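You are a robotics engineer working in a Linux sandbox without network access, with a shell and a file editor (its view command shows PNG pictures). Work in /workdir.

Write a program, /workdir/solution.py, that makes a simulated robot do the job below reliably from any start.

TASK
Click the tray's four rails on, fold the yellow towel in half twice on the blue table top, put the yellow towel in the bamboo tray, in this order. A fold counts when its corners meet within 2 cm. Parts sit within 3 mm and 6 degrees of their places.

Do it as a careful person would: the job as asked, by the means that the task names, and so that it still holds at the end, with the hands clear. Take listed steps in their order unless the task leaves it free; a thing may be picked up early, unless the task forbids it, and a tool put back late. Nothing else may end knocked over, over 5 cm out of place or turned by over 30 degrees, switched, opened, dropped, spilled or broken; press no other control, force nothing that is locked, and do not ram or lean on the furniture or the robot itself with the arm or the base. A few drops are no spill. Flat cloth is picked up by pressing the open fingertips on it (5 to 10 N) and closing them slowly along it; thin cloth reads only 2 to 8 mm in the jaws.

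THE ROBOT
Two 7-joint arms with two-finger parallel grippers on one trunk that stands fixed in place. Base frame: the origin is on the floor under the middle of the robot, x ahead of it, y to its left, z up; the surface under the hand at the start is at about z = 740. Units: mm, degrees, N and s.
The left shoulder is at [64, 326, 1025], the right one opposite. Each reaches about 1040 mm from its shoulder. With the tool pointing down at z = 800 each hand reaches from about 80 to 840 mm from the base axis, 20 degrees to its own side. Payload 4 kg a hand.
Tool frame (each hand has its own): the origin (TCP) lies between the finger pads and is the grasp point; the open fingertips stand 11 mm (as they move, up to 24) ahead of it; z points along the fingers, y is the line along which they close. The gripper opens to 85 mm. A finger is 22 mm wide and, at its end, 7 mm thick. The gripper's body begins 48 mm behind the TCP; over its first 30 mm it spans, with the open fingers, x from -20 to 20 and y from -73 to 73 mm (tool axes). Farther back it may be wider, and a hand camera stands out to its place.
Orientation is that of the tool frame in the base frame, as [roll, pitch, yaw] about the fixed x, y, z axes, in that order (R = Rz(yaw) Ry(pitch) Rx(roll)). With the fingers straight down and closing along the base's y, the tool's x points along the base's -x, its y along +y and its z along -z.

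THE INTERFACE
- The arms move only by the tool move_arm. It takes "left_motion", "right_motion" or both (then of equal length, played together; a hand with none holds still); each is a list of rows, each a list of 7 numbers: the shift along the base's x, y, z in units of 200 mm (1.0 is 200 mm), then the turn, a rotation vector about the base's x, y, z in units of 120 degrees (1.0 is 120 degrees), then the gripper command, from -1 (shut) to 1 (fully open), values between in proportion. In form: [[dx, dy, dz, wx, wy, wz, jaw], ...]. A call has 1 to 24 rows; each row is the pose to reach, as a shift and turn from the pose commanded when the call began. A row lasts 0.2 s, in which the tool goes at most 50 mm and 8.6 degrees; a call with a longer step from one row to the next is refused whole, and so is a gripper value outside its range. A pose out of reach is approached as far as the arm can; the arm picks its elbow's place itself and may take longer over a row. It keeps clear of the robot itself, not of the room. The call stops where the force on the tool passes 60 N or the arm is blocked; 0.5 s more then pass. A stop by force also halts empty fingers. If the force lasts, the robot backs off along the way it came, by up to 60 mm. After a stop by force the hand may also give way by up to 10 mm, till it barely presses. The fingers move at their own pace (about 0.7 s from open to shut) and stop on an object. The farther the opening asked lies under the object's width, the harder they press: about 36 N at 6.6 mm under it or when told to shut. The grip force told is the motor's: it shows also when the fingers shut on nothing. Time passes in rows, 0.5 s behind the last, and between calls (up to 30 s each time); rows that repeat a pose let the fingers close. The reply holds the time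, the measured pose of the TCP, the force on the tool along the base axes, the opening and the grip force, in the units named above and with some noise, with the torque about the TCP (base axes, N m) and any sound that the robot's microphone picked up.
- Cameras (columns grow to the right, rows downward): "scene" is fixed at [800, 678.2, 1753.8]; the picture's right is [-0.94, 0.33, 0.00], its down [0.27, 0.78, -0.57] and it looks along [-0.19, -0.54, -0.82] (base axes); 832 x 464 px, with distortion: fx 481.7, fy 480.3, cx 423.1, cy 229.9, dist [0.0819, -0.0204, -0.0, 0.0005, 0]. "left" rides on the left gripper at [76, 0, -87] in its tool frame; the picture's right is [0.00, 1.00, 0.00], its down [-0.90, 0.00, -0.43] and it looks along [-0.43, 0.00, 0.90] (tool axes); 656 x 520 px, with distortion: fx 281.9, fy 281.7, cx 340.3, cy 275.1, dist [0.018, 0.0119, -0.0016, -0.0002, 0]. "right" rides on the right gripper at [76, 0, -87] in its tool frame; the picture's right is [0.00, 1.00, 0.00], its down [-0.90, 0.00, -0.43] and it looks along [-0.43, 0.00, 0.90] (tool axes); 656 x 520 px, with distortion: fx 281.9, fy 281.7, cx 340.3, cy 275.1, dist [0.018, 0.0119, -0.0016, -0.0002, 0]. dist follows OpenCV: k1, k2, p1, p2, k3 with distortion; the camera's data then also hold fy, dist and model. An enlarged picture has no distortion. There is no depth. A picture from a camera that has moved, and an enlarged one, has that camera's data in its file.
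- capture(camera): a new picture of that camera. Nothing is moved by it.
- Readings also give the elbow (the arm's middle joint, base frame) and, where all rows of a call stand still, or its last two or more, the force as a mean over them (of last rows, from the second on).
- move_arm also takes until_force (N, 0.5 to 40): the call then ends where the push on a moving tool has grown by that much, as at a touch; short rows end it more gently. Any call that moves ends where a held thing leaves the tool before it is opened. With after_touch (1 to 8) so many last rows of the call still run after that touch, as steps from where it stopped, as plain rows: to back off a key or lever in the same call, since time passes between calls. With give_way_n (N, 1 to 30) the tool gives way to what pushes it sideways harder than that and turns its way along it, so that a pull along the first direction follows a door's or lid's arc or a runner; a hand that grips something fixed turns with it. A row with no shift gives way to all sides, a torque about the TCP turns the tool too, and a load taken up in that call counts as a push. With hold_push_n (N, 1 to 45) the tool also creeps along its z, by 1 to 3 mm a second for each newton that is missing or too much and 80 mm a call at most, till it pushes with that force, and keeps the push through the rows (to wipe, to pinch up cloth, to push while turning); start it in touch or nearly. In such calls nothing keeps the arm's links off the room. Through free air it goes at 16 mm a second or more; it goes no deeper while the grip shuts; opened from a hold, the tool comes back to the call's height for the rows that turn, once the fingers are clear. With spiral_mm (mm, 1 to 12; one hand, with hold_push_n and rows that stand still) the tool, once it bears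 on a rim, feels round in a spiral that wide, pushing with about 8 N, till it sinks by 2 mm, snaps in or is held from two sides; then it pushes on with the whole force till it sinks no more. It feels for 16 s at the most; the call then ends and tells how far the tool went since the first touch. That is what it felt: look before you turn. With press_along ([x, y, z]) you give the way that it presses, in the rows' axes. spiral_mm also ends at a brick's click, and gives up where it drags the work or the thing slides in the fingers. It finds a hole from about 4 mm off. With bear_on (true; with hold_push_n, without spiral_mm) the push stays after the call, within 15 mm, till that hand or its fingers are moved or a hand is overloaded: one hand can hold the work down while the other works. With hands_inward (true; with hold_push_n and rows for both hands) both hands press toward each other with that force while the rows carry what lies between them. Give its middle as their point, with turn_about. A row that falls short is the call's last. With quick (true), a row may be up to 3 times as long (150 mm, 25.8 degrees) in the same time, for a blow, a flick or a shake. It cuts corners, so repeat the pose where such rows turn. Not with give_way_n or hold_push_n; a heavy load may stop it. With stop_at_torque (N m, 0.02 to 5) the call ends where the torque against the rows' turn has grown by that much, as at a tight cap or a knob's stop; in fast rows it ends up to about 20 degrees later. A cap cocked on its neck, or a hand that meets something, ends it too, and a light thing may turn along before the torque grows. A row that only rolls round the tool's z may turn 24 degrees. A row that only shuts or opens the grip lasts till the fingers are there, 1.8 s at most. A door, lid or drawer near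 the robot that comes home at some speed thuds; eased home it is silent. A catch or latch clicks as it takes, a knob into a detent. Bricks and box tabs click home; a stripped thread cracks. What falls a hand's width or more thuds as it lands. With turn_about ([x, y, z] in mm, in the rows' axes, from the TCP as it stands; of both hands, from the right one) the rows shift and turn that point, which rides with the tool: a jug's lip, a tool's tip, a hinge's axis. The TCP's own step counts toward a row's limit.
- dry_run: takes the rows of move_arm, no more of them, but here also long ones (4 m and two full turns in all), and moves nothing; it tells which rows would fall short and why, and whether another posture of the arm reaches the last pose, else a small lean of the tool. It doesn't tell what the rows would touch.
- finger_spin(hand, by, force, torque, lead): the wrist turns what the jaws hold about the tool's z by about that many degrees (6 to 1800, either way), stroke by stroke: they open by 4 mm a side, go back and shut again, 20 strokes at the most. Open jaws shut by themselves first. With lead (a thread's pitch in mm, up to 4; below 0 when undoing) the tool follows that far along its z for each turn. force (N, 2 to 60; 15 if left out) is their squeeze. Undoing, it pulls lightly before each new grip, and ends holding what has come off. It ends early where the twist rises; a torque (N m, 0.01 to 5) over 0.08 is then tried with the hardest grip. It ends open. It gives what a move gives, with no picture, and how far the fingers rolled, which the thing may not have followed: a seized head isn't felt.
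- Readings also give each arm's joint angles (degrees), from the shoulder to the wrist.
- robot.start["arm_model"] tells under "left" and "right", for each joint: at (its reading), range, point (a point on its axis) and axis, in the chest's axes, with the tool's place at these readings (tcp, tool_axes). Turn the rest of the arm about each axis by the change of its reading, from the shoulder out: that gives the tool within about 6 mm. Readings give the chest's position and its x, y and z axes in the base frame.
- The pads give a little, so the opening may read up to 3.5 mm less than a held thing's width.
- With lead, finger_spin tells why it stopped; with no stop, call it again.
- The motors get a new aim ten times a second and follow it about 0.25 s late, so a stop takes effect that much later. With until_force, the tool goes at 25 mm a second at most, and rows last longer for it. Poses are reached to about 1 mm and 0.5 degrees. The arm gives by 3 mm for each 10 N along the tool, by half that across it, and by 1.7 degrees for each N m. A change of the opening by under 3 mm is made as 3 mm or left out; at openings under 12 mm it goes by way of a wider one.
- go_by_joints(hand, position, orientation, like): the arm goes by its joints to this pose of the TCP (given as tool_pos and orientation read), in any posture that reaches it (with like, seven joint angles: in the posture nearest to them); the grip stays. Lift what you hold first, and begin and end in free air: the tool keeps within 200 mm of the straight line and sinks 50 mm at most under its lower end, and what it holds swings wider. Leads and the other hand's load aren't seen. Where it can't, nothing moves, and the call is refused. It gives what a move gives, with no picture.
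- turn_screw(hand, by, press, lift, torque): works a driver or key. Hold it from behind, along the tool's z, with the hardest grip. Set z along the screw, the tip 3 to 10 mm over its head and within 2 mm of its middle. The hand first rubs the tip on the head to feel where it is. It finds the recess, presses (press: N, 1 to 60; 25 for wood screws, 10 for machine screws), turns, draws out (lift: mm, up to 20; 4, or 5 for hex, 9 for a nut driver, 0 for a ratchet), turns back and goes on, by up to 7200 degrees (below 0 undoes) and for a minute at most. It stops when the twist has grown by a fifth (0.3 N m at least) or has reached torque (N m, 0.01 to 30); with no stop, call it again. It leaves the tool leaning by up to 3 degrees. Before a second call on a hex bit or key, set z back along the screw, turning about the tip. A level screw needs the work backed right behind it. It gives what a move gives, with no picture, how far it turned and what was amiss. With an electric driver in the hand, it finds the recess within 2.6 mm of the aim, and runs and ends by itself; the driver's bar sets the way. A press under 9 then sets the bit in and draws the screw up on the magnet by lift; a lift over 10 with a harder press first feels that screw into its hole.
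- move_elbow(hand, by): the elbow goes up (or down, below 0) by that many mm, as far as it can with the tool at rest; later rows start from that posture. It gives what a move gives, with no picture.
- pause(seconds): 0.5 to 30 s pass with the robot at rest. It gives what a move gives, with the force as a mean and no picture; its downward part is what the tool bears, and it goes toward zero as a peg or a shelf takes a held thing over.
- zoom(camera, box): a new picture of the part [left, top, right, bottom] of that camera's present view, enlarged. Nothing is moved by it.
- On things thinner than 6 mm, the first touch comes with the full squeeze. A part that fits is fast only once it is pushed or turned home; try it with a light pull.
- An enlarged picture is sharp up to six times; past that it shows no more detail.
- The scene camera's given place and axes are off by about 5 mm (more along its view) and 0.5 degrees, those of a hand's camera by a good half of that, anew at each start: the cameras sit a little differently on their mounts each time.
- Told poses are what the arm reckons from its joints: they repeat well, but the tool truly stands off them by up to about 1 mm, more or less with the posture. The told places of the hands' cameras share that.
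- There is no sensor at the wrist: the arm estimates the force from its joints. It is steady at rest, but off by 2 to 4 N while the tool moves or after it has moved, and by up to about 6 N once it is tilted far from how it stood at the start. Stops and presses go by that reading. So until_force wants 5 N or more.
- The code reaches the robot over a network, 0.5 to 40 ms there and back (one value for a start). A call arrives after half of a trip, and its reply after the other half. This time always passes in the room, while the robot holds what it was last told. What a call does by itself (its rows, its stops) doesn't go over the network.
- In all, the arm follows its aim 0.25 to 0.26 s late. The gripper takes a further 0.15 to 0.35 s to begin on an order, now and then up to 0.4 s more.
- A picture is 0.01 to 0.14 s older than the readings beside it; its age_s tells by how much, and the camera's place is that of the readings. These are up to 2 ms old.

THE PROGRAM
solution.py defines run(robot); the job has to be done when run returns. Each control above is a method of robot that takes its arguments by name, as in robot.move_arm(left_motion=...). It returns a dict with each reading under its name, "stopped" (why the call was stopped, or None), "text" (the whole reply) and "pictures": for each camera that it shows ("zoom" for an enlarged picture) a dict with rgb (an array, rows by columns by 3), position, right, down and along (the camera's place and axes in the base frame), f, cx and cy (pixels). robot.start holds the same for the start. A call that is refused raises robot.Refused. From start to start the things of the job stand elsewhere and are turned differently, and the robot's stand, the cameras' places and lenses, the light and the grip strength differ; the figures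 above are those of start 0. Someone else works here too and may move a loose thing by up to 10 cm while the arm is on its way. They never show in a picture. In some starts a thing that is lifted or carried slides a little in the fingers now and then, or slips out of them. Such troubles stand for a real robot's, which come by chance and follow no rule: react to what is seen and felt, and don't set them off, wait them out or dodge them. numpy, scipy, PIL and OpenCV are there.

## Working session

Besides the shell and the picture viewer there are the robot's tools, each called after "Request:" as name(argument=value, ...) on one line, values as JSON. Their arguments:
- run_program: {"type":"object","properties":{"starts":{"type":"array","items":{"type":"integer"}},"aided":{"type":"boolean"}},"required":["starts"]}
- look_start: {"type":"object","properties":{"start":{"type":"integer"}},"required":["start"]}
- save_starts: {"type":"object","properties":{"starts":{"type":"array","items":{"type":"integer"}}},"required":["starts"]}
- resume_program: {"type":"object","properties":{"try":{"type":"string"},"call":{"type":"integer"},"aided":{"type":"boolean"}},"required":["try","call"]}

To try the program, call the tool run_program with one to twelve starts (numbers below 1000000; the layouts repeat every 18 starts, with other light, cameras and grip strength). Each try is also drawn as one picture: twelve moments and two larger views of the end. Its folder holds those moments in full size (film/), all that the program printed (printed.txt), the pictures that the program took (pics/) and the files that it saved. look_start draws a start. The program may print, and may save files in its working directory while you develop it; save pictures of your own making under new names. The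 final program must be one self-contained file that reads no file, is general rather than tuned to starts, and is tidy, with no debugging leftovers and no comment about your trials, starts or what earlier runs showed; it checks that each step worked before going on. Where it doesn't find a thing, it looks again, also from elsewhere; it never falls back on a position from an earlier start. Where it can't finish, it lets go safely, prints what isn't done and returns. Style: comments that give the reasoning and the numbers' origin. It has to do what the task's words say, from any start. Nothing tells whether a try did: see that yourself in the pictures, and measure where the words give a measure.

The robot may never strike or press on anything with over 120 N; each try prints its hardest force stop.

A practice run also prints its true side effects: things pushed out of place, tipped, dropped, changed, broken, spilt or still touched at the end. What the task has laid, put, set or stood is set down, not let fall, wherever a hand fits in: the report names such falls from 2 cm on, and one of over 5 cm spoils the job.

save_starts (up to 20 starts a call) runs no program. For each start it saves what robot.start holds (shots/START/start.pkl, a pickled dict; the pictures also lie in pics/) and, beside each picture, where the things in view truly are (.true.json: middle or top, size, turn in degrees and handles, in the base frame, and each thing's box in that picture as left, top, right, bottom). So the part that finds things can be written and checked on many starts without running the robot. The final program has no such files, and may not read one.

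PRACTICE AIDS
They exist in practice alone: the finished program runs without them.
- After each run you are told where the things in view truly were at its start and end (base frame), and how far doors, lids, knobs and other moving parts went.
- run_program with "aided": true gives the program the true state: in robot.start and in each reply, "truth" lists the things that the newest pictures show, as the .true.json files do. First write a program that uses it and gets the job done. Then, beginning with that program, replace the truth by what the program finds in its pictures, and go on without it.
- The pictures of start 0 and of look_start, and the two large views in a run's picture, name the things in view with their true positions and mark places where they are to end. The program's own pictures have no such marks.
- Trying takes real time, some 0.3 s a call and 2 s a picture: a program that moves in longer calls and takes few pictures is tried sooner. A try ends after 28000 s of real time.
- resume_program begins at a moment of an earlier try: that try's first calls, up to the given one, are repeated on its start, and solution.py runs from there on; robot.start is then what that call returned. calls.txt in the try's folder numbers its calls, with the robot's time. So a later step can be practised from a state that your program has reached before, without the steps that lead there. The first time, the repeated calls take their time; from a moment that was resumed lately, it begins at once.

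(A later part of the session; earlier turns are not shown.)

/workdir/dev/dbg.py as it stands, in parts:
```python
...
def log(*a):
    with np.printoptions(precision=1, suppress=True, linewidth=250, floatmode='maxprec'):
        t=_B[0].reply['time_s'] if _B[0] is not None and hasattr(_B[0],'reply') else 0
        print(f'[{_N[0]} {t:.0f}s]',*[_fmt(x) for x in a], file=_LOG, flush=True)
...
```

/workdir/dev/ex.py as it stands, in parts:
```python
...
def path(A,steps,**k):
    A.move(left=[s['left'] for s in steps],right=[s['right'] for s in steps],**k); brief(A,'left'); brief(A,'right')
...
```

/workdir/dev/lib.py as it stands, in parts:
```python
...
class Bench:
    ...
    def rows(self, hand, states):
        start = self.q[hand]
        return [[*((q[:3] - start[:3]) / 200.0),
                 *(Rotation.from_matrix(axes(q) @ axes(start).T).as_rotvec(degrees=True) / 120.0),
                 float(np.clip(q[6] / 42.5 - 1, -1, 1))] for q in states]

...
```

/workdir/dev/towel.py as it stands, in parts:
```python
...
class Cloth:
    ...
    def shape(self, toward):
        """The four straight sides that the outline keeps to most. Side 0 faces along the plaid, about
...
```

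Request:
run_program(starts=[36,38,39,40,41,42,46,47,48,50,51,52], aided=true)

```text
start 36: the program ran to its end; ended at 504 s after 294 calls; force stops 0; side effects: none; picture: runs/044_start36/film.png
truly, at the start (base frame, mm): bamboo tray middle [610.0, -247.0, 758.0], turned 133.0 degrees; long tray rail middle [459.0, 405.0, 747.0], turned 127.0 degrees; long tray rail middle [460.0, 184.0, 747.0], turned -9.0 degrees; short tray rail middle [704.0, 421.0, 747.0], turned 152.0 degrees; short tray rail middle [584.0, 247.0, 747.0], turned -49.0 degrees; yellow towel middle [619.0, 59.0, 760.0], its own corners [[558.0, 159.0, 741.0], [555.0, 16.0, 741.0], [733.0, -3.0, 741.0], [678.0, 187.0, 741.0]], 22% lying open; blue table top top [670.0, 35.0, 740.0], turned 90.0 degrees; bamboo tray top [610.0, -247.0, 748.0], turned -47.0 degrees; cutlery divider middle [475.0, 610.0, 795.0], turned -90.0 degrees; cutlery divider middle [511.0, 610.0, 795.0], turned -90.0 degrees
truly, at the end (base frame, mm): bamboo tray middle [608.0, -242.0, 758.0], turned 134.0 degrees; long tray rail middle [534.0, -167.0, 779.0], turned 134.0 degrees; long tray rail middle [682.0, -318.0, 779.0], turned 134.0 degrees; short tray rail middle [506.0, -342.0, 779.0], turned -46.0 degrees; short tray rail middle [711.0, -143.0, 779.0], turned -46.0 degrees; yellow towel middle [616.0, -263.0, 759.0], its own corners [[560.0, -368.0, 749.0], [549.0, -352.0, 749.0], [596.0, -387.0, 754.0], [614.0, -374.0, 750.0]], 21% lying open; blue table top top [670.0, 35.0, 740.0], turned 90.0 degrees; bamboo tray top [608.0, -242.0, 748.0], turned -46.0 degrees; cutlery divider middle [475.0, 610.0, 795.0], turned -90.0 degrees; cutlery divider middle [511.0, 610.0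, 795.0], turned -90.0 degrees; drain bung middle [413.0, 610.0, 751.0], turned -90.0 degrees; divider packing middle [493.0, 610.0, 752.0], turned -90.0 degrees; glass prong middle [497.0, 695.0, 801.0], turned -90.0 degrees; cutlery holder middle [608.0, 610.0, 784.0], turned -90.0 degrees; glass prong middle [541.0, 695.0, 801.0], turned -90.0 degrees; glass prong middle [585.0, 695.0, 801.0], turned -90.0 degrees
Trying again, because stopped in row 3 (left hand): the held thing left the tool
Trying again, because stopped in row 3 (left hand): the held thing left the tool

start 38: the program ran to its end; ended at 455 s after 263 calls; force stops 0; side effects: none; picture: runs/044_start38/film.png
truly, at the start (base frame, mm): bamboo tray middle [658.0, -403.0, 758.0], turned -31.0 degrees; long tray rail middle [519.0, 318.0, 747.0], turned 91.0 degrees; long tray rail middle [629.0, 225.0, 753.0], turned -116.0 degrees; short tray rail middle [720.0, 97.0, 747.0], turned -152.0 degrees; short tray rail middle [451.0, -65.0, 747.0], turned -96.0 degrees; yellow towel middle [657.0, -98.0, 760.0], its own corners [[625.0, 14.0, 741.0], [577.0, -127.0, 749.0], [754.0, -172.0, 742.0], [769.0, -8.0, 751.0]], 21% lying open; blue table top top [671.0, -115.0, 740.0], turned 90.0 degrees; bamboo tray top [658.0, -403.0, 748.0], turned 149.0 degrees; cutlery divider middle [511.0, 460.0, 795.0], turned -90.0 degrees; cutlery divider middle [475.0, 460.0, 795.0], turned -90.0 degrees; cutlery holder middle [608.0, 460.0, 784.0], turned -90.0 degrees; divider packing middle [493.0, 460.0, 752.0], turned -90.0 degrees; drain bung middle [413.0, 460.0, 751.0], turned -90.0 degrees; glass prong middle [497.0, 545.0, 801.0], turned -90.0 degrees; glass prong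 middle [541.0, 545.0, 801.0], turned -90.0 degrees; glass prong middle [585.0, 545.0, 801.0], turned -90.0 degrees
truly, at the end (base frame, mm): bamboo tray middle [658.0, -405.0, 758.0], turned -31.0 degrees; long tray rail middle [749.0, -459.0, 779.0], turned 149.0 degrees; long tray rail middle [567.0, -351.0, 779.0], turned -31.0 degrees; short tray rail middle [585.0, -528.0, 779.0], turned -31.0 degrees; short tray rail middle [731.0, -282.0, 779.0], turned -31.0 degrees; yellow towel middle [665.0, -409.0, 755.0], its own corners [[684.0, -511.0, 749.0], [663.0, -534.0, 749.0], [666.0, -547.0, 752.0], [664.0, -541.0, 749.0]], 26% lying open; blue table top top [671.0, -115.0, 740.0], turned 90.0 degrees; bamboo tray top [658.0, -405.0, 748.0], turned 149.0 degrees; cutlery divider middle [475.0, 460.0, 795.0], turned -90.0 degrees; cutlery divider middle [511.0, 460.0, 795.0], turned -90.0 degrees; drain bung middle [413.0, 460.0, 751.0], turned -90.0 degrees; glass prong middle [497.0, 545.0, 801.0], turned -90.0 degrees; divider packing middle [493.0, 460.0, 752.0], turned -90.0 degrees; glass prong middle [541.0, 545.0, 801.0], turned -90.0 degrees; glass prong middle [585.0, 545.0, 801.0], turned -90.0 degrees; cutlery holder middle [608.0, 460.0, 784.0], turned -90.0 degrees

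start 39: the program ran to its end; ended at 445 s after 247 calls; force stops 0; side effects: none; picture: runs/044_start39/film.png
truly, at the start (base frame, mm): bamboo tray middle [583.0, -395.0, 758.0], turned -64.0 degrees; long tray rail middle [475.0, 307.0, 747.0], turned 85.0 degrees; long tray rail middle [472.0, 237.0, 747.0], turned 95.0 degrees; short tray rail middle [566.0, 83.0, 747.0], turned 173.0 degrees; short tray rail middle [612.0, 166.0, 747.0], turned -168.0 degrees; yellow towel middle [569.0, -91.0, 760.0], its own corners [[508.0, 9.0, 741.0], [505.0, -134.0, 741.0], [683.0, -153.0, 741.0], [629.0, 37.0, 741.0]], 22% lying open; blue table top top [621.0, -115.0, 740.0], turned 90.0 degrees; bamboo tray top [583.0, -395.0, 748.0], turned 116.0 degrees; cutlery divider middle [425.0, 460.0, 795.0], turned -90.0 degrees; cutlery divider middle [461.0, 460.0, 795.0], turned -90.0 degrees
truly, at the end (base frame, mm): bamboo tray middle [582.0, -388.0, 758.0], turned -61.0 degrees; long tray rail middle [531.0, -295.0, 779.0], turned 119.0 degrees; long tray rail middle [633.0, -482.0, 779.0], turned 119.0 degrees; short tray rail middle [707.0, -320.0, 779.0], turned -61.0 degrees; short tray rail middle [456.0, -457.0, 779.0], turned -61.0 degrees; yellow towel middle [585.0, -391.0, 754.0], its own corners [[553.0, -516.0, 749.0], [523.0, -490.0, 749.0], [535.0, -517.0, 749.0], [521.0, -506.0, 749.0]], 27% lying open; blue table top top [621.0, -115.0, 740.0], turned 90.0 degrees; bamboo tray top [582.0, -388.0, 748.0], turned 119.0 degrees; cutlery divider middle [425.0, 460.0, 795.0], turned -90.0 degrees; cutlery divider middle [461.0, 460.0, 795.0], turned -90.0 degrees; glass prong middle [447.0, 545.0, 801.0], turned -90.0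 degrees; drain bung middle [363.0, 460.0, 751.0], turned -90.0 degrees; divider packing middle [443.0, 460.0, 752.0], turned -90.0 degrees; glass prong middle [491.0, 545.0, 801.0], turned -90.0 degrees; cutlery holder middle [558.0, 460.0, 784.0], turned -90.0 degrees; glass prong middle [535.0, 545.0, 801.0], turned -90.0 degrees
Trying again, because the jaws missed the rail

start 40: the program ran to its end; ended at 374 s after 238 calls; force stops 0; side effects: none; picture: runs/044_start40/film.png
truly, at the start (base frame, mm): bamboo tray middle [512.0, -312.0, 758.0], turned 3.0 degrees; long tray rail middle [482.0, 395.0, 747.0], turned 107.0 degrees; long tray rail middle [533.0, 244.0, 753.0], turned -112.0 degrees; short tray rail middle [371.0, 232.0, 747.0], turned 120.0 degrees; short tray rail middle [347.0, 37.0, 747.0], turned 144.0 degrees; yellow towel middle [583.0, -52.0, 760.0], its own corners [[569.0, 58.0, 741.0], [505.0, -73.0, 746.0], [659.0, -181.0, 741.0], [694.0, 24.0, 748.0]], 21% lying open; bamboo tray top [512.0, -312.0, 748.0], turned -177.0 degrees; cutlery holder middle [508.0, 510.0, 784.0], turned -90.0 degrees; cutlery divider middle [411.0, 510.0, 795.0], turned -90.0 degrees; cutlery divider middle [375.0, 510.0, 795.0], turned -90.0 degrees
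truly, at the end (base frame, mm): bamboo tray middle [512.0, -313.0, 758.0], turned 3.0 degrees; long tray rail middle [618.0, -307.0, 779.0], turned 3.0 degrees; long tray rail middle [406.0, -318.0, 779.0], turned -177.0 degrees; short tray rail middle [504.0, -170.0, 779.0], turned 3.0 degrees; short tray rail middle [519.0, -455.0, 779.0], turned 3.0 degrees; yellow towel middle [545.0, 109.0, 742.0], its own corners [[387.0, 335.0, 741.0], [387.0, -116.0, 741.0], [700.0, -119.0, 741.0], [704.0, 333.0, 741.0]], 97% lying open; blue table top top [571.0, -65.0, 740.0], turned 90.0 degrees; bamboo tray top [512.0, -313.0, 748.0], turned -177.0 degrees; cutlery divider middle [411.0, 510.0, 795.0], turned -90.0 degrees; cutlery divider middle [375.0, 510.0, 795.0], turned -90.0 degrees; divider packing middle [393.0, 510.0, 752.0], turned -90.0 degrees; cutlery holder middle [508.0, 510.0, 784.0], turned -90.0 degrees; drain bung middle [313.0, 510.0, 751.0], turned -90.0 degrees; glass prong middle [397.0, 595.0, 801.0], turned -90.0 degrees; glass prong middle [441.0, 595.0, 801.0], turned -90.0 degrees; glass prong middle [485.0, 595.0, 801.0], turned -90.0 degrees

start 41: the program ran to its end; ended at 540 s after 316 calls; force stops 0; side effects: none; picture: runs/044_start41/film.png
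truly, at the start (base frame, mm): bamboo tray middle [506.0, -350.0, 758.0], turned 103.0 degrees; long tray rail middle [623.0, 274.0, 747.0], turned 29.0 degrees; long tray rail middle [426.0, 283.0, 747.0], turned 95.0 degrees; short tray rail middle [355.0, 33.0, 747.0], turned 132.0 degrees; short tray rail middle [373.0, 180.0, 747.0], turned 45.0 degrees; yellow towel middle [532.0, -32.0, 758.0], its own corners [[454.0, 70.0, 741.0], [464.0, -67.0, 741.0], [639.0, -98.0, 744.0], [580.0, 84.0, 741.0]], 24% lying open; blue table top top [571.0, -65.0, 740.0], turned 90.0 degrees; bamboo tray top [506.0, -350.0, 748.0], turned -77.0 degrees
truly, at the end (base frame, mm): bamboo tray middle [500.0, -331.0, 758.0], turned 110.0 degrees; long tray rail middle [537.0, -431.0, 779.0], turned -70.0 degrees; long tray rail middle [463.0, -232.0, 779.0], turned 110.0 degrees; short tray rail middle [634.0, -282.0, 779.0], turned -70.0 degrees; short tray rail middle [366.0, -381.0, 779.0], turned -70.0 degrees; yellow towel middle [498.0, -332.0, 755.0], its own corners [[433.0, -445.0, 750.0], [417.0, -429.0, 753.0], [430.0, -445.0, 753.0], [437.0, -443.0, 752.0]], 25% lying open; blue table top top [571.0, -65.0, 740.0], turned 90.0 degrees; bamboo tray top [500.0, -331.0, 748.0], turned -70.0 degrees; cutlery divider middle [411.0, 510.0, 795.0], turned -90.0 degrees; cutlery divider middle [375.0, 510.0, 795.0], turned -90.0 degrees; cutlery holder middle [508.0, 510.0, 784.0], turned -90.0 degrees; divider packing middle [393.0, 510.0, 752.0], turned -90.0 degrees; glass prong middle [397.0, 595.0, 801.0], turned -90.0 degrees; glass prong middle [441.0, 595.0, 801.0], turned -90.0 degrees; drain bung middle [313.0, 510.0, 751.0], turned -90.0 degrees; prong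 packing middle [463.0, 595.0, 753.0], turned -90.0 degrees
Trying again, because the jaws missed the rail
Trying again, because stopped in row 3 (left hand): the held thing left the tool
Trying again, because stopped in row 3 (left hand): the held thing left the tool

start 42: the program ran to its end; ended at 487 s after 279 calls; force stops 0; side effects: none; picture: runs/044_start42/film.png
truly, at the start (base frame, mm): bamboo tray middle [626.0, -293.0, 758.0], turned -28.0 degrees; long tray rail middle [453.0, 408.0, 753.0], turned -92.0 degrees; long tray rail middle [520.0, 298.0, 753.0], turned -101.0 degrees; short tray rail middle [525.0, 214.0, 747.0], turned 7.0 degrees; short tray rail middle [437.0, 31.0, 747.0], turned -98.0 degrees; yellow towel middle [569.0, 9.0, 760.0], its own corners [[508.0, 109.0, 741.0], [505.0, -34.0, 741.0], [683.0, -53.0, 741.0], [629.0, 137.0, 741.0]], 22% lying open; blue table top top [621.0, -15.0, 740.0], turned 90.0 degrees; bamboo tray top [626.0, -293.0, 748.0], turned 152.0 degrees; cutlery divider middle [461.0, 560.0, 795.0], turned -90.0 degrees; cutlery divider middle [425.0, 560.0, 795.0], turned -90.0 degrees; cutlery holder middle [558.0, 560.0, 784.0], turned -90.0 degrees; divider packing middle [443.0, 560.0, 752.0], turned -90.0 degrees; drain bung middle [363.0, 560.0, 751.0], turned -90.0 degrees
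truly, at the end (base frame, mm): bamboo tray middle [628.0, -291.0, 758.0], turned -27.0 degrees; long tray rail middle [533.0, -244.0, 779.0], turned 153.0 degrees; long tray rail middle [722.0, -339.0, 779.0], turned -27.0 degrees; short tray rail middle [563.0, -419.0, 779.0], turned -27.0 degrees; short tray rail middle [692.0, -163.0, 779.0], turned -27.0 degrees; yellow towel middle [648.0, -274.0, 759.0], its own corners [[724.0, -310.0, 811.0], [605.0, -392.0, 751.0], [670.0, -402.0, 752.0], [717.0, -305.0, 816.0]], 25% lying open; blue table top top [621.0, -15.0, 740.0], turned 90.0 degrees; bamboo tray top [628.0, -291.0, 748.0], turned 153.0 degrees; cutlery divider middle [425.0, 560.0, 795.0], turned -90.0 degrees; cutlery divider middle [461.0, 560.0, 795.0], turned -90.0 degrees; drain bung middle [363.0, 560.0, 751.0], turned -90.0 degrees; divider packing middle [443.0, 560.0, 752.0], turned -90.0 degrees; cutlery holder middle [558.0, 560.0, 784.0], turned -90.0 degrees; glass prong middle [447.0, 645.0, 801.0], turned -90.0 degrees; glass prong middle [491.0, 645.0, 801.0], turned -90.0 degrees; prong packing middle [513.0, 645.0, 753.0], turned -90.0 degrees

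start 46: the program ran to its end; ended at 418 s after 224 calls; force stops 0; side effects: none; picture: runs/044_start46/film.png
truly, at the start (base frame, mm): bamboo tray middle [428.0, -419.0, 758.0], turned 112.0 degrees; long tray rail middle [351.0, 402.0, 747.0], turned 72.0 degrees; long tray rail middle [606.0, 278.0, 747.0], turned -16.0 degrees; short tray rail middle [321.0, 299.0, 753.0], turned 19.0 degrees; short tray rail middle [368.0, 159.0, 747.0], turned -171.0 degrees; yellow towel middle [517.0, 4.0, 760.0], its own corners [[454.0, 113.0, 741.0], [449.0, -36.0, 741.0], [605.0, -86.0, 741.0], [612.0, 114.0, 741.0]], 23% lying open; blue table top top [521.0, -15.0, 740.0], turned 90.0 degrees; bamboo tray top [428.0, -419.0, 748.0], turned -68.0 degrees; cutlery holder middle [458.0, 560.0, 784.0], turned -90.0 degrees; cutlery divider middle [361.0, 560.0, 795.0], turned -90.0 degrees; cutlery divider middle [325.0, 560.0, 795.0], turned -90.0 degrees
truly, at the end (base frame, mm): bamboo tray middle [433.0, -417.0, 758.0], turned 113.0 degrees; long tray rail middle [391.0, -320.0, 779.0], turned 113.0 degrees; long tray rail middle [474.0, -515.0, 779.0], turned 113.0 degrees; short tray rail middle [301.0, -473.0, 779.0], turned -67.0 degrees; short tray rail middle [565.0, -361.0, 779.0], turned -67.0 degrees; yellow towel middle [437.0, -432.0, 756.0], its own corners [[375.0, -549.0, 753.0], [346.0, -474.0, 749.0], [391.0, -542.0, 751.0], [343.0, -528.0, 749.0]], 25% lying open; blue table top top [521.0, -15.0, 740.0], turned 90.0 degrees; bamboo tray top [433.0, -417.0, 748.0], turned -67.0 degrees; cutlery divider middle [361.0, 560.0, 795.0], turned -90.0 degrees; cutlery divider middle [325.0, 560.0, 795.0], turned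 -90.0 degrees; cutlery holder middle [458.0, 560.0, 784.0], turned -90.0 degrees; divider packing middle [343.0, 560.0, 752.0], turned -90.0 degrees; glass prong middle [391.0, 645.0, 801.0], turned -90.0 degrees; glass prong middle [435.0, 645.0, 801.0], turned -90.0 degrees; drain bung middle [263.0, 560.0, 751.0], turned -90.0 degrees; glass prong middle [479.0, 645.0, 801.0], turned -90.0 degrees

start 47: the program ran to its end; ended at 440 s after 234 calls; force stops 0; side effects: none; picture: runs/044_start47/film.png
truly, at the start (base frame, mm): bamboo tray middle [520.0, -415.0, 758.0], turned -2.0 degrees; long tray rail middle [541.0, 249.0, 747.0], turned -80.0 degrees; long tray rail middle [360.0, 151.0, 747.0], turned 20.0 degrees; short tray rail middle [346.0, -116.0, 747.0], turned 114.0 degrees; short tray rail middle [521.0, 133.0, 747.0], turned -135.0 degrees; yellow towel middle [561.0, -128.0, 758.0], its own corners [[501.0, -35.0, 741.0], [494.0, -181.0, 744.0], [658.0, -221.0, 742.0], [645.0, -12.0, 746.0]], 22% lying open; blue table top top [571.0, -165.0, 740.0], turned 90.0 degrees; bamboo tray top [520.0, -415.0, 748.0], turned 178.0 degrees; cutlery divider middle [411.0, 410.0, 795.0], turned -90.0 degrees; cutlery divider middle [375.0, 410.0, 795.0], turned -90.0 degrees; cutlery holder middle [508.0, 410.0, 784.0], turned -90.0 degrees; divider packing middle [393.0, 410.0, 752.0], turned -90.0 degrees; drain bung middle [313.0, 410.0, 751.0], turned -90.0 degrees
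truly, at the end (base frame, mm): bamboo tray middle [521.0, -413.0, 758.0], turned -1.0 degrees; long tray rail middle [415.0, -411.0, 779.0], turned -1.0 degrees; long tray rail middle [627.0, -415.0, 779.0], turned -1.0 degrees; short tray rail middle [518.0, -556.0, 779.0], turned -1.0 degrees; short tray rail middle [523.0, -270.0, 779.0], turned -1.0 degrees; yellow towel middle [524.0, -405.0, 756.0], its own corners [[606.0, -499.0, 749.0], [529.0, -477.0, 752.0], [593.0, -527.0, 750.0], [608.0, -499.0, 751.0]], 26% lying open; blue table top top [571.0, -165.0, 740.0], turned 90.0 degrees; bamboo tray top [521.0, -413.0, 748.0], turned 179.0 degrees; cutlery divider middle [411.0, 410.0, 795.0], turned -90.0 degrees; cutlery divider middle [375.0, 410.0, 795.0], turned -90.0 degrees; glass prong middle [397.0, 495.0, 801.0], turned -90.0 degrees; glass prong middle [441.0, 495.0, 801.0], turned -90.0 degrees; glass prong middle [485.0, 495.0, 801.0], turned -90.0 degrees; cutlery holder middle [508.0, 410.0, 784.0], turned -90.0 degrees; divider packing middle [393.0, 410.0, 752.0], turned -90.0 degrees; glass prong middle [529.0, 495.0, 801.0], turned -90.0 degrees

start 48: the program ran to its end; ended at 476 s after 307 calls; force stops 0; side effects: none; picture: runs/044_start48/film.png
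truly, at the start (base frame, mm): bamboo tray middle [557.0, -399.0, 758.0], turned 103.0 degrees; long tray rail middle [626.0, 284.0, 753.0], turned -67.0 degrees; long tray rail middle [563.0, 366.0, 747.0], turned 90.0 degrees; short tray rail middle [606.0, 68.0, 747.0], turned -179.0 degrees; short tray rail middle [468.0, 121.0, 747.0], turned -110.0 degrees; yellow towel middle [626.0, -103.0, 759.0], its own corners [[580.0, 7.0, 741.0], [550.0, -140.0, 741.0], [728.0, -201.0, 741.0], [721.0, -1.0, 741.0]], 22% lying open; blue table top top [621.0, -115.0, 740.0], turned 90.0 degrees; bamboo tray top [557.0, -399.0, 748.0], turned -77.0 degrees; cutlery divider middle [461.0, 460.0, 795.0], turned -90.0 degrees; cutlery holder middle [558.0, 460.0, 784.0], turned -90.0 degrees; cutlery divider middle [425.0, 460.0, 795.0], turned -90.0 degrees; divider packing middle [443.0, 460.0, 752.0], turned -90.0 degrees
truly, at the end (base frame, mm): bamboo tray middle [557.0, -400.0, 758.0], turned 103.0 degrees; long tray rail middle [533.0, -297.0, 779.0], turned -77.0 degrees; long tray rail middle [581.0, -503.0, 779.0], turned 103.0 degrees; short tray rail middle [417.0, -432.0, 779.0], turned -77.0 degrees; short tray rail middle [696.0, -368.0, 779.0], turned -77.0 degrees; yellow towel middle [552.0, 81.0, 742.0], its own corners [[391.0, 304.0, 741.0], [393.0, -144.0, 741.0], [708.0, -146.0, 741.0], [707.0, 308.0, 747.0]], 97% lying open; blue table top top [621.0, -115.0, 740.0], turned 90.0 degrees; bamboo tray top [557.0, -400.0, 748.0], turned -77.0 degrees; cutlery divider middle [425.0, 460.0, 795.0], turned -90.0 degrees; cutlery divider middle [461.0, 460.0, 795.0], turned -90.0 degrees; drain bung middle [363.0, 460.0, 751.0], turned -90.0 degrees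; divider packing middle [443.0, 460.0, 752.0], turned -90.0 degrees; cutlery holder middle [558.0, 460.0, 784.0], turned -90.0 degrees; glass prong middle [447.0, 545.0, 801.0], turned -90.0 degrees; glass prong middle [491.0, 545.0, 801.0], turned -90.0 degrees; prong packing middle [513.0, 545.0, 753.0], turned -90.0 degrees
Trying again, because stopped in row 3 (left hand): the held thing left the tool
Trying again, because stopped in row 12 (right hand): the held thing left the tool

start 50: the program ran to its end; ended at 416 s after 262 calls; force stops 0; side effects: none; picture: runs/044_start50/film.png
truly, at the start (base frame, mm): bamboo tray middle [529.0, -338.0, 758.0], turned 18.0 degrees; long tray rail middle [498.0, 481.0, 747.0], turned -86.0 degrees; long tray rail middle [644.0, 414.0, 747.0], turned -94.0 degrees; short tray rail middle [606.0, 290.0, 747.0], turned 129.0 degrees; short tray rail middle [439.0, 240.0, 747.0], turned -58.0 degrees; yellow towel middle [669.0, 74.0, 759.0], its own corners [[587.0, 170.0, 741.0], [620.0, 22.0, 741.0], [789.0, 18.0, 745.0], [742.0, 176.0, 761.0]], 22% lying open; blue table top top [670.0, 35.0, 740.0], turned 90.0 degrees; bamboo tray top [529.0, -338.0, 748.0], turned -162.0 degrees; cutlery divider middle [475.0, 610.0, 795.0], turned -90.0 degrees; cutlery divider middle [511.0, 610.0, 795.0], turned -90.0 degrees; drain bung middle [413.0, 610.0, 751.0], turned -90.0 degrees; divider packing middle [493.0, 610.0, 752.0], turned -90.0 degrees; cutlery holder middle [608.0, 610.0, 784.0], turned -90.0 degrees
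truly, at the end (base frame, mm): bamboo tray middle [528.0, -338.0, 758.0], turned 18.0 degrees; long tray rail middle [428.0, -371.0, 779.0], turned 18.0 degrees; long tray rail middle [629.0, -305.0, 779.0], turned 18.0 degrees; short tray rail middle [483.0, -202.0, 779.0], turned 18.0 degrees; short tray rail middle [573.0, -474.0, 779.0], turned 18.0 degrees; yellow towel middle [666.0, 133.0, 746.0], its own corners [[488.0, 331.0, 741.0], [616.0, 25.0, 741.0], [793.0, -120.0, 745.0], [770.0, 270.0, 741.0]], 64% lying open; blue table top top [670.0, 35.0, 740.0], turned 90.0 degrees; bamboo tray top [528.0, -338.0, 748.0], turned -162.0 degrees; cutlery divider middle [511.0, 610.0, 795.0], turned -90.0 degrees; cutlery divider middle [475.0, 610.0, 795.0], turned -90.0 degrees; divider packing middle [493.0, 610.0, 752.0], turned -90.0 degrees; cutlery holder middle [608.0, 610.0, 784.0], turned -90.0 degrees; drain bung middle [413.0, 610.0, 751.0], turned -90.0 degrees; glass prong middle [497.0, 695.0, 801.0], turned -90.0 degrees; glass prong middle [541.0, 695.0, 801.0], turned -90.0 degrees; glass prong middle [585.0, 695.0, 801.0], turned -90.0 degrees
Trying again, because stopped in row 3 (left hand): the held thing left the tool
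Trying again, because stopped in row 3 (left hand): the held thing left the tool
Trying again, because stopped in row 3 (left hand): the held thing left the tool

start 51: the program ran to its end; ended at 450 s after 249 calls; force stops 0; side effects: none; picture: runs/044_start51/film.png
truly, at the start (base frame, mm): bamboo tray middle [524.0, -246.0, 758.0], turned 92.0 degrees; long tray rail middle [506.0, 391.0, 747.0], turned -102.0 degrees; long tray rail middle [583.0, 234.0, 747.0], turned -113.0 degrees; short tray rail middle [299.0, 360.0, 747.0], turned -133.0 degrees; short tray rail middle [310.0, 123.0, 747.0], turned 54.0 degrees; yellow towel middle [469.0, 9.0, 760.0], its own corners [[408.0, 109.0, 741.0], [405.0, -34.0, 741.0], [583.0, -53.0, 741.0], [529.0, 137.0, 741.0]], 22% lying open; blue table top top [521.0, -15.0, 740.0], turned 90.0 degrees; bamboo tray top [524.0, -246.0, 748.0], turned -88.0 degrees; cutlery divider middle [361.0, 560.0, 795.0], turned -90.0 degrees; cutlery holder middle [458.0, 560.0, 784.0], turned -90.0 degrees; cutlery divider middle [325.0, 560.0, 795.0], turned -90.0 degrees; divider packing middle [343.0, 560.0, 752.0], turned -90.0 degrees
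truly, at the end (base frame, mm): bamboo tray middle [523.0, -247.0, 758.0], turned 93.0 degrees; long tray rail middle [528.0, -353.0, 779.0], turned 93.0 degrees; long tray rail middle [518.0, -141.0, 779.0], turned 93.0 degrees; short tray rail middle [380.0, -253.0, 779.0], turned 93.0 degrees; short tray rail middle [666.0, -240.0, 779.0], turned 92.0 degrees; yellow towel middle [529.0, -249.0, 757.0], its own corners [[440.0, -346.0, 750.0], [422.0, -299.0, 749.0], [452.0, -343.0, 751.0], [433.0, -299.0, 752.0]], 24% lying open; blue table top top [521.0, -15.0, 740.0], turned 90.0 degrees; bamboo tray top [523.0, -247.0, 748.0], turned -87.0 degrees; cutlery divider middle [361.0, 560.0, 795.0], turned -90.0 degrees; cutlery divider middle [325.0, 560.0, 795.0], turned -90.0 degrees; cutlery holder middle [458.0, 560.0, 784.0], turned -90.0 degrees; divider packing middle [343.0, 560.0, 752.0], turned -90.0 degrees; glass prong middle [391.0, 645.0, 801.0], turned -90.0 degrees; glass prong middle [435.0, 645.0, 801.0], turned -90.0 degrees; glass prong middle [347.0, 645.0, 801.0], turned -90.0 degrees; drain bung middle [263.0, 560.0, 751.0], turned -90.0 degrees

start 52: the program ran to its end; ended at 377 s after 224 calls; force stops 0; side effects: none; picture: runs/044_start52/film.png
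truly, at the start (base frame, mm): bamboo tray middle [559.0, -289.0, 758.0], turned -170.0 degrees; long tray rail middle [568.0, 462.0, 747.0], turned 51.0 degrees; long tray rail middle [594.0, 332.0, 747.0], turned -82.0 degrees; short tray rail middle [625.0, 254.0, 747.0], turned -175.0 degrees; short tray rail middle [521.0, 112.0, 747.0], turned -116.0 degrees; yellow towel middle [729.0, -12.0, 759.0], its own corners [[663.0, 98.0, 741.0], [650.0, -60.0, 741.0], [835.0, -84.0, 744.0], [811.0, 103.0, 741.0]], 25% lying open; bamboo tray top [559.0, -289.0, 748.0], turned 10.0 degrees; cutlery divider middle [525.0, 560.0, 795.0], turned -90.0 degrees; cutlery divider middle [561.0, 560.0, 795.0], turned -90.0 degrees; drain bung middle [463.0, 560.0, 751.0], turned -90.0 degrees; divider packing middle [543.0, 560.0, 752.0], turned -90.0 degrees
truly, at the end (base frame, mm): bamboo tray middle [558.0, -290.0, 758.0], turned -170.0 degrees; long tray rail middle [454.0, -309.0, 779.0], turned 11.0 degrees; long tray rail middle [663.0, -270.0, 779.0], turned 10.0 degrees; short tray rail middle [533.0, -149.0, 779.0], turned 10.0 degrees; short tray rail middle [584.0, -430.0, 779.0], turned 10.0 degrees; yellow towel middle [697.0, 158.0, 746.0], its own corners [[518.0, 368.0, 741.0], [627.0, 11.0, 741.0], [837.0, -82.0, 742.0], [831.0, 370.0, 741.0]], 72% lying open; bamboo tray top [558.0, -290.0, 748.0], turned 10.0 degrees; cutlery divider middle [525.0, 560.0, 795.0], turned -90.0 degrees; cutlery divider middle [561.0, 560.0, 795.0], turned -90.0 degrees; divider packing middle [543.0, 560.0, 752.0], turned -90.0 degrees; drain bung middle [463.0, 560.0, 751.0], turned -90.0 degrees; cutlery holder middle [658.0, 560.0, 784.0], turned -90.0 degrees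; glass prong middle [547.0, 645.0, 801.0], turned -90.0 degrees; glass prong middle [591.0, 645.0, 801.0], turned -90.0 degrees; glass prong middle [635.0, 645.0, 801.0], turned -90.0 degrees; prong packing middle [613.0, 645.0, 753.0], turned -90.0 degrees
```

```bash
cd /workdir; cat > dev/s.sh <<'E'
#!/bin/sh
# s.sh RUN FROM [starts]: the log of each start from the line that matches FROM
cd /workdir; R=$1; P=$2; shift; shift
for d in $(if [ $# = 0 ]; then ls -d runs/${R}_*; else for s in "$@"; do echo runs/${R}_start$s; done; fi); do echo "== $d"; sed -n "/$P/,\$p" $d/log.txt | grep -v "reset\|press_down\|< carry\|drag_tray\|^$" | cut -c1-170; done
E
chmod +x dev/s.sh; dev/s.sh 044 "SPREAD\|FAILED" | sed 's/,7[45][0-9]\]/]/g'
```

```text
== runs/044_start36
[214 347s] SPREAD in 4
[219 363s] < pinch None w 2.30 2.30
[222 371s]   hang [[615,-58],[623,-52],[813,195,762],[804,193]] (10 312 12 314 321 305) 0.09 983
[234 391s] see 0.51 [[589,-35],[595,-34],[789,212],[753,229]] (6 313 40 311 318 307) 0.50 760
[234 391s] FOLD1 [225.2 319.6] [1. 1. 1. 1.]
[239 413s] < pinch None w 6.00 4.00
[242 419s]   hang [[687,6],[687,-1,777],[706,8],[713,43]] (27 38 36 46 20 63) 0.09 912
[252 432s] see 0.28 [[633,8],[603,15],[670,1],[675,32]] (31 68 31 48 38 74) 0.26 775
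[252 432s] FOLD2 [165.7 235. ] [0.9 1.  0.9 0.9]
[265 451s] see 0.28 [[633,8],[603,15],[670,1],[675,32]] (31 68 31 48 38 74) 0.26 775
[270 462s] < pinch None w 7.50 10.4
[273 470s]   hang [[591,-317,873],[586,-310,883],[593,-306,840],[584,-278,834]] (13 44 30 56 35 59) 0.10 937
[281 486s] see 0.22 [[546,-314],[528,-310],[585,-303],[591,-281]] (18 58 23 56 41 69) 0.21 787
[281 486s] STOWED [132.  234.4] [0.9 0.8 0.9 0.8] [ 522.9 -194.1] [ 496.  -189.5   88. ]
[294 504s] END [[560,-368],[549,-352],[596,-387],[614,-374]] (19 59 23 54 41 69) 0.21 787
== runs/044_start38
[179 283s] SPREAD in 2
[184 301s] < pinch None w 2.30 3.20
[187 308s]   hang [[622,-151],[629,-146],[822,96],[808,103]] (9 310 16 315 318 307) 0.09 982
[200 326s] see 0.52 [[584,-123],[595,-123],[794,118],[790,119]] (12 313 5 318 320 311) 0.50 756
[200 326s] FOLD1 [230.2 317.7] [1. 1. 1. 1.]
[206 352s] < pinch None w 6.00 5.30
[209 358s]   hang [[668,57],[670,18,761],[710,-5],[704,6]] (44 46 13 64 77 36) 0.07 913
[219 372s] see 0.27 [[668,50],[650,20],[665,9],[664,15]] (35 19 7 35 41 15) 0.26 773
[219 372s] FOLD2 [162.6 236. ] [1.  0.9 1.  1. ]
[233 397s] see 0.28 [[668,50],[650,20],[665,9],[664,15]] (35 19 7 35 41 15) 0.26 773
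[238 409s] < pinch None w 5.50 7.10
[241 417s]   hang [[568,-272,828],[583,-302,855],[599,-312,857],[587,-307,854]] (43 19 13 48 58 6) 0.09 932
[249 434s] see 0.26 [[568,-271],[561,-300],[570,-311],[565,-306]] (30 15 8 35 40 7) 0.26 771
[249 434s] STOWED [160.1 232.1] [0.7 0.9 1.  1. ] [ 499.4 -195.4] [ 492.  -191.    88.9]
[263 455s] END [[684,-511],[663,-534],[666,-547],[664,-541]] (31 14 7 36 40 7) 0.26 772
== runs/044_start39
[174 287s] SPREAD in 3
[179 304s] < pinch None w 2.30 4.30
[182 312s]   hang [[603,-143],[642,-116],[820,129,812],[803,102]] (48 308 66 316 352 271) 0.11 983
[193 329s] see 0.53 [[577,-124],[610,-106],[772,158],[788,114]] (38 310 47 318 343 283) 0.52 763
[193 329s] FOLD1 [228.5 331.3] [0.8 0.8 1.  1. ]
[198 351s] < pinch None w 5.00 5.00
[201 357s]   hang [[685,17],[665,12,786],[708,-1,762],[703,-9,778]] (49 51 19 48 35 44) 0.07 920
[209 371s] see 0.28 [[681,17],[630,20],[665,14],[646,12]] (51 36 19 35 16 18) 0.27 763
[209 371s] FOLD2 [171.9 234.3] [0.9 1.  1.  0.8]
[222 393s] see 0.28 [[681,17],[630,20],[665,14],[646,12]] (51 36 19 35 16 18) 0.27 763
[227 404s] < pinch None w 6.90 10.9
[230 413s]   hang [[574,-281,818],[574,-294,853],[583,-293,836],[580,-300,849]] (37 19 15 37 23 9) 0.09 936
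[238 430s] see 0.26 [[591,-276],[553,-290],[582,-293],[566,-300]] (41 29 17 35 19 16) 0.26 769
[238 430s] STOWED [156.2 227.6] [0.9 1.  0.9 0.9] [ 504.4 -186.1] [ 495.8 -189.    88.1]
[247 445s] END [[553,-516],[523,-490],[535,-517],[521,-506]] (40 30 18 34 18 16) 0.27 769
== runs/044_start40
[238 374s] NOT SPREAD
== runs/044_start41
[218 340s] SPREAD in 3
[223 359s] < pinch None w 2.40 2.40
[226 366s]   hang [[620,-154],[634,-139,760],[823,101],[807,94]] (21 305 18 311 326 290) 0.09 982
[239 384s] see 0.53 [[581,-128],[596,-116],[797,120],[786,110]] (19 310 15 314 329 295) 0.51 756
[239 384s] FOLD1 [231.1 321.9] [0.9 1.  1.  1. ]
[245 409s] < pinch None w 5.60 6.70
[248 416s]   hang [[684,2],[685,-2,780],[711,-9],[699,-1,761]] (27 35 15 17 30 24) 0.06 914
[258 433s] see 0.28 [[662,7],[638,10],[662,6],[660,11]] (24 24 6 5 3 22) 0.27 761
[258 433s] FOLD2 [164.8 235.3] [1. 1. 1. 1.]
[272 458s] see 0.28 [[662,7],[638,10],[662,6],[660,11]] (24 24 6 5 3 22) 0.27 761
[277 470s] < pinch None w 7.20 8.30
[280 478s]   hang [[589,-301,836],[587,-303,854],[602,-304,842],[592,-299,841]] (18 19 11 6 15 14) 0.09 930
[288 496s] see 0.25 [[574,-291],[553,-299],[572,-293],[573,-286]] (23 20 7 5 4 24) 0.24 773
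[288 496s] STOWED [146.  233.2] [1.  0.9 0.9 1. ] [ 495.6 -184.3] [ 496.1 -188.5   88.4]
[316 540s] END [[433,-445],[417,-429],[430,-445],[437,-443]] (23 21 7 5 4 24) 0.25 772
== runs/044_start42
[199 308s] SPREAD in 4
[204 325s] < pinch None w 4.40 6.00
[207 333s]   hang [[607,-103],[643,-78],[833,164,807],[806,141]] (44 312 65 315 354 273) 0.12 981
[219 355s] see 0.53 [[582,-85],[604,-67],[775,196],[790,155]] (29 314 44 318 341 290) 0.52 763
[219 355s] FOLD1 [227.7 330. ] [0.9 0.8 1.  1. ]
[224 384s] < pinch None w 4.80 10.3
[227 390s]   hang [[643,110],[688,13,777],[719,24],[733,63]] (113 49 41 102 115 76) 0.12 917
[237 406s] see 0.30 [[639,104],[620,25],[701,32],[739,82]] (81 81 63 102 95 132) 0.29 774
[237 406s] FOLD2 [193.9 251.7] [0.6 1.  0.8 0.5]
[250 430s] see 0.31 [[639,104],[620,25],[701,32],[739,82]] (81 81 63 102 95 132) 0.29 774
[255 441s] < pinch None w 7.60 5.50
[258 449s]   hang [[615,-155],[594,-307,884],[604,-272,823],[620,-154]] (202 71 137 6 137 201) 0.11 933
[266 466s] see 0.25 [[590,-168,813],[518,-295],[581,-275],[584,-165,816]] (159 66 127 7 123 160) 0.25 816
[266 466s] STOWED [169.2 221.6] [0.4 0.8 0.9 0.8] [ 515.4 -175. ] [ 494.4 -194.6   88.8]
[279 487s] END [[724,-310,811],[605,-392],[670,-402],[717,-305,816]] (156 66 125 10 122 156) 0.25 816
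== runs/044_start46
[150 254s] SPREAD in 2
[155 270s] < pinch None w 3.20 2.40
[158 277s]   hang [[604,-160],[638,-135],[824,111,777],[768,100]] (43 309 67 308 350 269) 0.10 980
[170 297s] see 0.52 [[567,-133],[600,-110],[787,139],[736,121]] (40 311 54 305 350 268) 0.52 761
[170 297s] FOLD1 [228.4 335.4] [0.6 1.  1.  0.9]
[175 319s] < pinch None w 6.40 4.40
[178 325s]   hang [[702,19],[674,10,803],[723,24],[693,9,782]] (65 74 46 39 22 28) 0.07 926
[186 338s] see 0.30 [[671,109],[593,110],[675,127],[639,89]] (78 84 52 38 19 51) 0.27 767
[186 338s] FOLD2 [175.5 246.9] [0.9 0.9 0.9 0.7]
[199 364s] see 0.30 [[671,109],[593,110],[675,127],[639,89]] (78 84 52 38 19 51) 0.27 767
[204 376s] < pinch None w 6.80 8.80
[207 385s]   hang [[596,-294,821],[571,-294,881],[603,-276,824],[588,-314,855]] (65 68 51 40 20 37) 0.09 933
[215 403s] see 0.25 [[586,-300],[507,-294],[587,-282],[555,-319]] (79 81 49 37 18 54) 0.25 780
[215 403s] STOWED [144.2 233.1] [0.9 0.9 0.7 0.7] [ 515.5 -194.3] [ 491.2 -193.2   88.1]
[224 418s] END [[375,-549],[346,-474],[391,-542],[343,-528]] (81 82 50 38 18 54) 0.25 779
== runs/044_start47
[153 267s] SPREAD in 2
[158 285s] < pinch None w 5.20 2.30
[161 292s]   hang [[613,-143],[618,-137],[820,95,760],[791,112]] (8 308 34 311 315 303) 0.09 981
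[174 310s] see 0.52 [[586,-120],[592,-124],[794,113],[782,128]] (7 311 19 316 312 316) 0.51 758
[174 310s] FOLD1 [229.2 317.6] [1. 1. 1. 1.]
[179 332s] < pinch None w 6.30 5.20
[182 338s]   hang [[672,36],[679,16],[711,-3],[687,33]] (27 37 46 15 57 25) 0.09 912
[192 353s] see 0.27 [[643,47],[625,61],[661,13],[654,50]] (23 60 38 11 39 31) 0.26 770
[192 353s] FOLD2 [166.7 236. ] [0.7 0.9 0.9 1. ]
[206 380s] see 0.28 [[643,47],[625,61],[661,13],[654,50]] (23 60 38 11 39 31) 0.26 770
[213 395s] < pinch None w 8.40 10.5
[216 404s]   hang [[566,-283,845],[563,-262,877],[595,-307,854],[575,-280,841]] (38 60 36 10 39 42) 0.09 933
[224 421s] see 0.27 [[577,-277],[500,-255],[563,-305],[578,-277]] (80 80 32 1 31 81) 0.26 774
[224 421s] STOWED [160.5 240.6] [0.8 0.9 0.9 0.9] [ 496.9 -186.6] [ 490.  -191.6   89.2]
[234 440s] END [[606,-499],[529,-477],[593,-527],[608,-499]] (80 81 32 3 31 82) 0.26 774
== runs/044_start48
[307 476s] NOT SPREAD
== runs/044_start50
[262 416s] NOT SPREAD
== runs/044_start51
[165 282s] SPREAD in 2
[170 294s] < pinch None w 2.30 2.00
[173 302s]   hang [[584,-131],[632,-120],[817,129,781],[759,121]] (49 311 71 307 350 273) 0.10 980
[187 325s] see 0.52 [[564,-119],[602,-97],[786,154],[728,134]] (44 311 61 302 352 263) 0.52 759
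[187 325s] FOLD1 [222.6 334.6] [0.8 1.  1.  0.9]
[192 344s] < pinch None w 8.50 7.50
[195 350s]   hang [[682,19],[676,16,797],[713,20],[688,23,777]] (53 62 39 34 31 24) 0.09 921
[205 365s] see 0.28 [[678,16],[612,22],[684,24],[635,30]] (66 72 49 45 10 24) 0.28 779
[205 365s] FOLD2 [176.  233.1] [0.9 1.  1.  0.8]
[223 392s] see 0.28 [[678,16],[612,22],[684,24],[635,30]] (66 72 49 45 10 24) 0.28 779
[228 404s] < pinch None w 6.80 10.8
[231 414s]   hang [[594,-287,820],[580,-298,854],[600,-270,830],[578,-289,866]] (38 42 46 49 21 15) 0.10 938
[239 431s] see 0.24 [[586,-279],[538,-293],[584,-267],[539,-282]] (50 53 47 47 12 11) 0.24 786
[239 431s] STOWED [149.3 228.8] [0.9 1.  0.9 0.7] [ 501.4 -180.2] [ 492.6 -190.4   88.8]
[249 450s] END [[440,-346],[422,-299],[452,-343],[433,-299]] (50 53 48 48 12 11) 0.24 786
== runs/044_start52
[224 377s] NOT SPREAD
```

```bash
cd /workdir; cat > dev/rows.py <<'E'
import sys,cv2,numpy as np,glob,os
# rows.py RUN width first count starts...
run,W,first,count=sys.argv[1],*map(int,sys.argv[2:5]); rows=[]
for s in sys.argv[5:]:
    fs=sorted(glob.glob(f'/workdir/runs/{run}_start{s}/c[0-9]*.png')); fs=fs[first:][:count]; r=[]
    for f in fs:
        im=cv2.imread(f); H=im.shape[0]; im=im[int(H*.08):int(H*.92)]; im=cv2.resize(im,(W,int(im.shape[0]*W/im.shape[1])),interpolation=cv2.INTER_AREA)
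        cv2.putText(im,f'{s}/{os.path.basename(f)[1:-4]}',(3,im.shape[0]-5),0,.4,(0,0,255),1); r.append(im)
    r=np.hstack(r); rows.append(np.pad(r,((0,0),(0,W*count-r.shape[1]),(0,0))))
cv2.imwrite('/workdir/pics/m.png',np.vstack(rows))
E
python3 dev/rows.py 044 300 0 6 40 48 50 52 46 51; dev/s.sh 044 "RAILS DONE" 40 48 50 52 | sed 's/,7[45][0-9]\]/]/g' | cut -c1-130 | grep -v "first_crease None .* \[0\.[0-6]"
```

```text
== runs/044_start40
[163 251s] RAILS DONE
[165 253s] see 0.21 [[569,58],[505,-73],[659,-181],[694,24]] (146 188 208 130 255 212) 0.21 808
[177 273s] see 0.30 [[502,86],[372,-56],[545,-158],[557,164]] (193 201 322 95 248 287) 0.29 787
[186 289s] see 0.34 [[489,165],[411,-109],[530,-48],[664,334]] (285 134 405 243 217 510) 0.34 776
[195 306s] see 0.42 [[509,135],[464,-128],[702,-97],[695,331]] (267 240 428 270 302 514) 0.42 799
[195 306s] < first_crease None [225.5 403.1] [0.8 0.1 0.1 0.4]
[204 324s] see 0.81 [[383,325],[439,-97],[700,-116],[694,337]] (426 262 453 311 543 503) 0.80 774
[204 324s] < first_crease None [262.3 444.4] [1.  1.  0.8 0.4]
[213 339s] see 0.94 [[390,328],[385,-104],[699,-118],[706,336]] (432 314 454 316 543 545) 0.92 764
[213 339s] < first_crease None [287.3 448.2] [1.  1.  0.7 1. ]
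[222 351s] see 0.96 [[385,334],[387,-113],[700,-118],[701,334]] (447 313 452 316 551 546) 0.95 760
[222 351s] < first_crease None [297.3 449.4] [1.  1.  0.6 1. ]
[231 363s] see 0.97 [[387,334],[387,-113],[700,-119],[704,333]] (447 313 452 317 551 547) 0.96 760
[231 363s] < first_crease None [296.9 449.9] [1.  1.  0.6 1. ]
[238 374s] NOT SPREAD
== runs/044_start48
[231 352s] RAILS DONE
[233 354s] see 0.22 [[580,7],[550,-140],[728,-201],[721,-1]] (150 188 200 141 255 220) 0.22 808
[246 376s] see 0.34 [[527,28],[547,-114],[731,-158],[734,190]] (143 189 348 263 276 357) 0.33 800
[255 391s] see 0.71 [[488,111],[435,-144],[745,-142],[731,306]] (260 310 448 312 361 539) 0.70 780
[255 391s] < first_crease None [276.7 426.6] [0.9 0.2 0.2 1. ]
[264 408s] see 0.92 [[424,299],[434,-124],[744,-145],[737,307]] (423 311 452 313 547 527) 0.90 763
[264 408s] < first_crease None [279.8 444.4] [1.  1.  0.6 1. ]
[273 421s] see 0.92 [[425,300],[434,-124],[743,-144],[737,307]] (424 310 451 312 546 527) 0.89 763
[273 421s] < first_crease None [282.1 444.2] [1.  0.9 0.6 0.9]
[282 434s] see 0.92 [[427,300],[434,-124],[742,-146],[739,306]] (424 309 452 312 546 527) 0.90 763
[282 434s] < first_crease None [282.9 446. ] [1.  1.  0.6 1. ]
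[291 449s] see 0.93 [[428,302],[434,-124],[742,-145],[744,305]] (426 309 450 316 546 529) 0.90 763
[291 449s] < first_crease None [283.2 446.3] [1.  1.  0.6 1. ]
[300 465s] see 0.93 [[428,302],[434,-124],[742,-145],[745,305]] (426 309 450 317 546 530) 0.90 763
[300 465s] < first_crease None [282.8 445.9] [1.  1.  0.5 1. ]
[307 476s] NOT SPREAD
== runs/044_start50
[189 290s] RAILS DONE
[191 292s] see 0.21 [[587,170],[620,22],[789,18],[742,176,761]] (152 169 166 156 253 197) 0.22 799
[191 292s] < first_crease None [167.3 177.3] [0.7 0.5 0.6 0.6]
[201 312s] see 0.37 [[578,163],[620,22],[786,-122],[767,309]] (147 220 431 239 353 322) 0.37 790
[201 312s] < first_crease None [202.4 382.8] [1.  0.1 0.2 0.3]
[210 328s] see 0.39 [[578,167],[620,22],[793,-114],[785,306]] (151 220 420 249 354 328) 0.38 789
[210 328s] < first_crease None [206.1 377.3] [0.9 0.1 0.2 0.3]
[219 342s] see 0.41 [[578,184],[620,22],[793,-114],[800,288]] (167 220 402 245 368 321) 0.40 785
[219 342s] < first_crease None [202.9 323.1] [1.  0.3 0.3 0.3]
[228 357s] see 0.44 [[574,186],[620,22],[794,-117],[805,276]] (170 223 393 248 374 314) 0.44 785
[228 357s] < first_crease None [212.9 338.3] [1.  0.3 0.3 0.3]
[237 372s] see 0.46 [[570,187],[620,22],[794,-120],[803,270]] (172 225 390 247 380 308) 0.46 784
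[237 372s] < first_crease None [215.9 356.7] [1.  0.4 0.3 0.4]
[246 388s] see 0.47 [[569,188],[620,22],[796,-121],[802,263]] (174 227 384 245 383 302) 0.48 783
[246 388s] < first_crease None [223.1 359.1] [0.9 0.3 0.3 0.3]
[255 405s] see 0.64 [[494,333],[616,25],[795,-120],[776,268]] (331 230 388 289 544 291) 0.64 771
[255 405s] < first_crease None [261.1 447.1] [0.9 0.8 0.3 0.1]
[262 416s] NOT SPREAD
== runs/044_start52
[150 255s] RAILS DONE
[152 258s] see 0.25 [[663,98],[650,-60],[835,-84],[811,103]] (159 187 189 148 250 229) 0.25 806
[152 258s] < first_crease None [178.  198.3] [0.7 0.5 0.6 0.6]
[162 278s] see 0.46 [[606,121],[647,-12],[833,-88],[815,356]] (139 201 444 314 309 405) 0.46 788
[162 278s] < first_crease None [195.7 403.5] [0.9 0.2 0.3 0.2]
[172 296s] see 0.70 [[510,363],[627,11],[832,-85],[821,367]] (371 226 452 311 552 405) 0.69 778
[172 296s] < first_crease None [268.2 423.4] [1.  1.  0.3 0.2]
[181 310s] see 0.70 [[511,363],[627,11],[834,-83],[821,367]] (371 227 450 310 551 405) 0.70 778
[181 310s] < first_crease None [272.2 421.9] [1.  1.  0.3 0.2]
[190 324s] see 0.73 [[515,367],[627,11],[835,-83],[831,370]] (373 228 453 316 552 413) 0.72 778
[190 324s] < first_crease None [281.5 421.4] [1.  1.  0.3 0.2]
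[199 338s] see 0.72 [[517,368],[627,11],[836,-82],[831,370]] (374 229 452 314 552 413) 0.72 778
[199 338s] < first_crease None [280.3 423.3] [1.  1.  0.3 0.2]
[208 352s] see 0.73 [[516,368],[627,11],[836,-83],[831,370]] (374 229 453 315 553 413) 0.72 778
[208 352s] < first_crease None [278.9 425.5] [1.  1.  0.3 0.2]
[217 366s] see 0.73 [[517,368],[627,11],[837,-82],[831,370]] (374 230 452 314 552 413) 0.72 778
[217 366s] < first_crease None [276.3 451. ] [1.  1.  0.3 0.2]
[224 377s] NOT SPREAD
```

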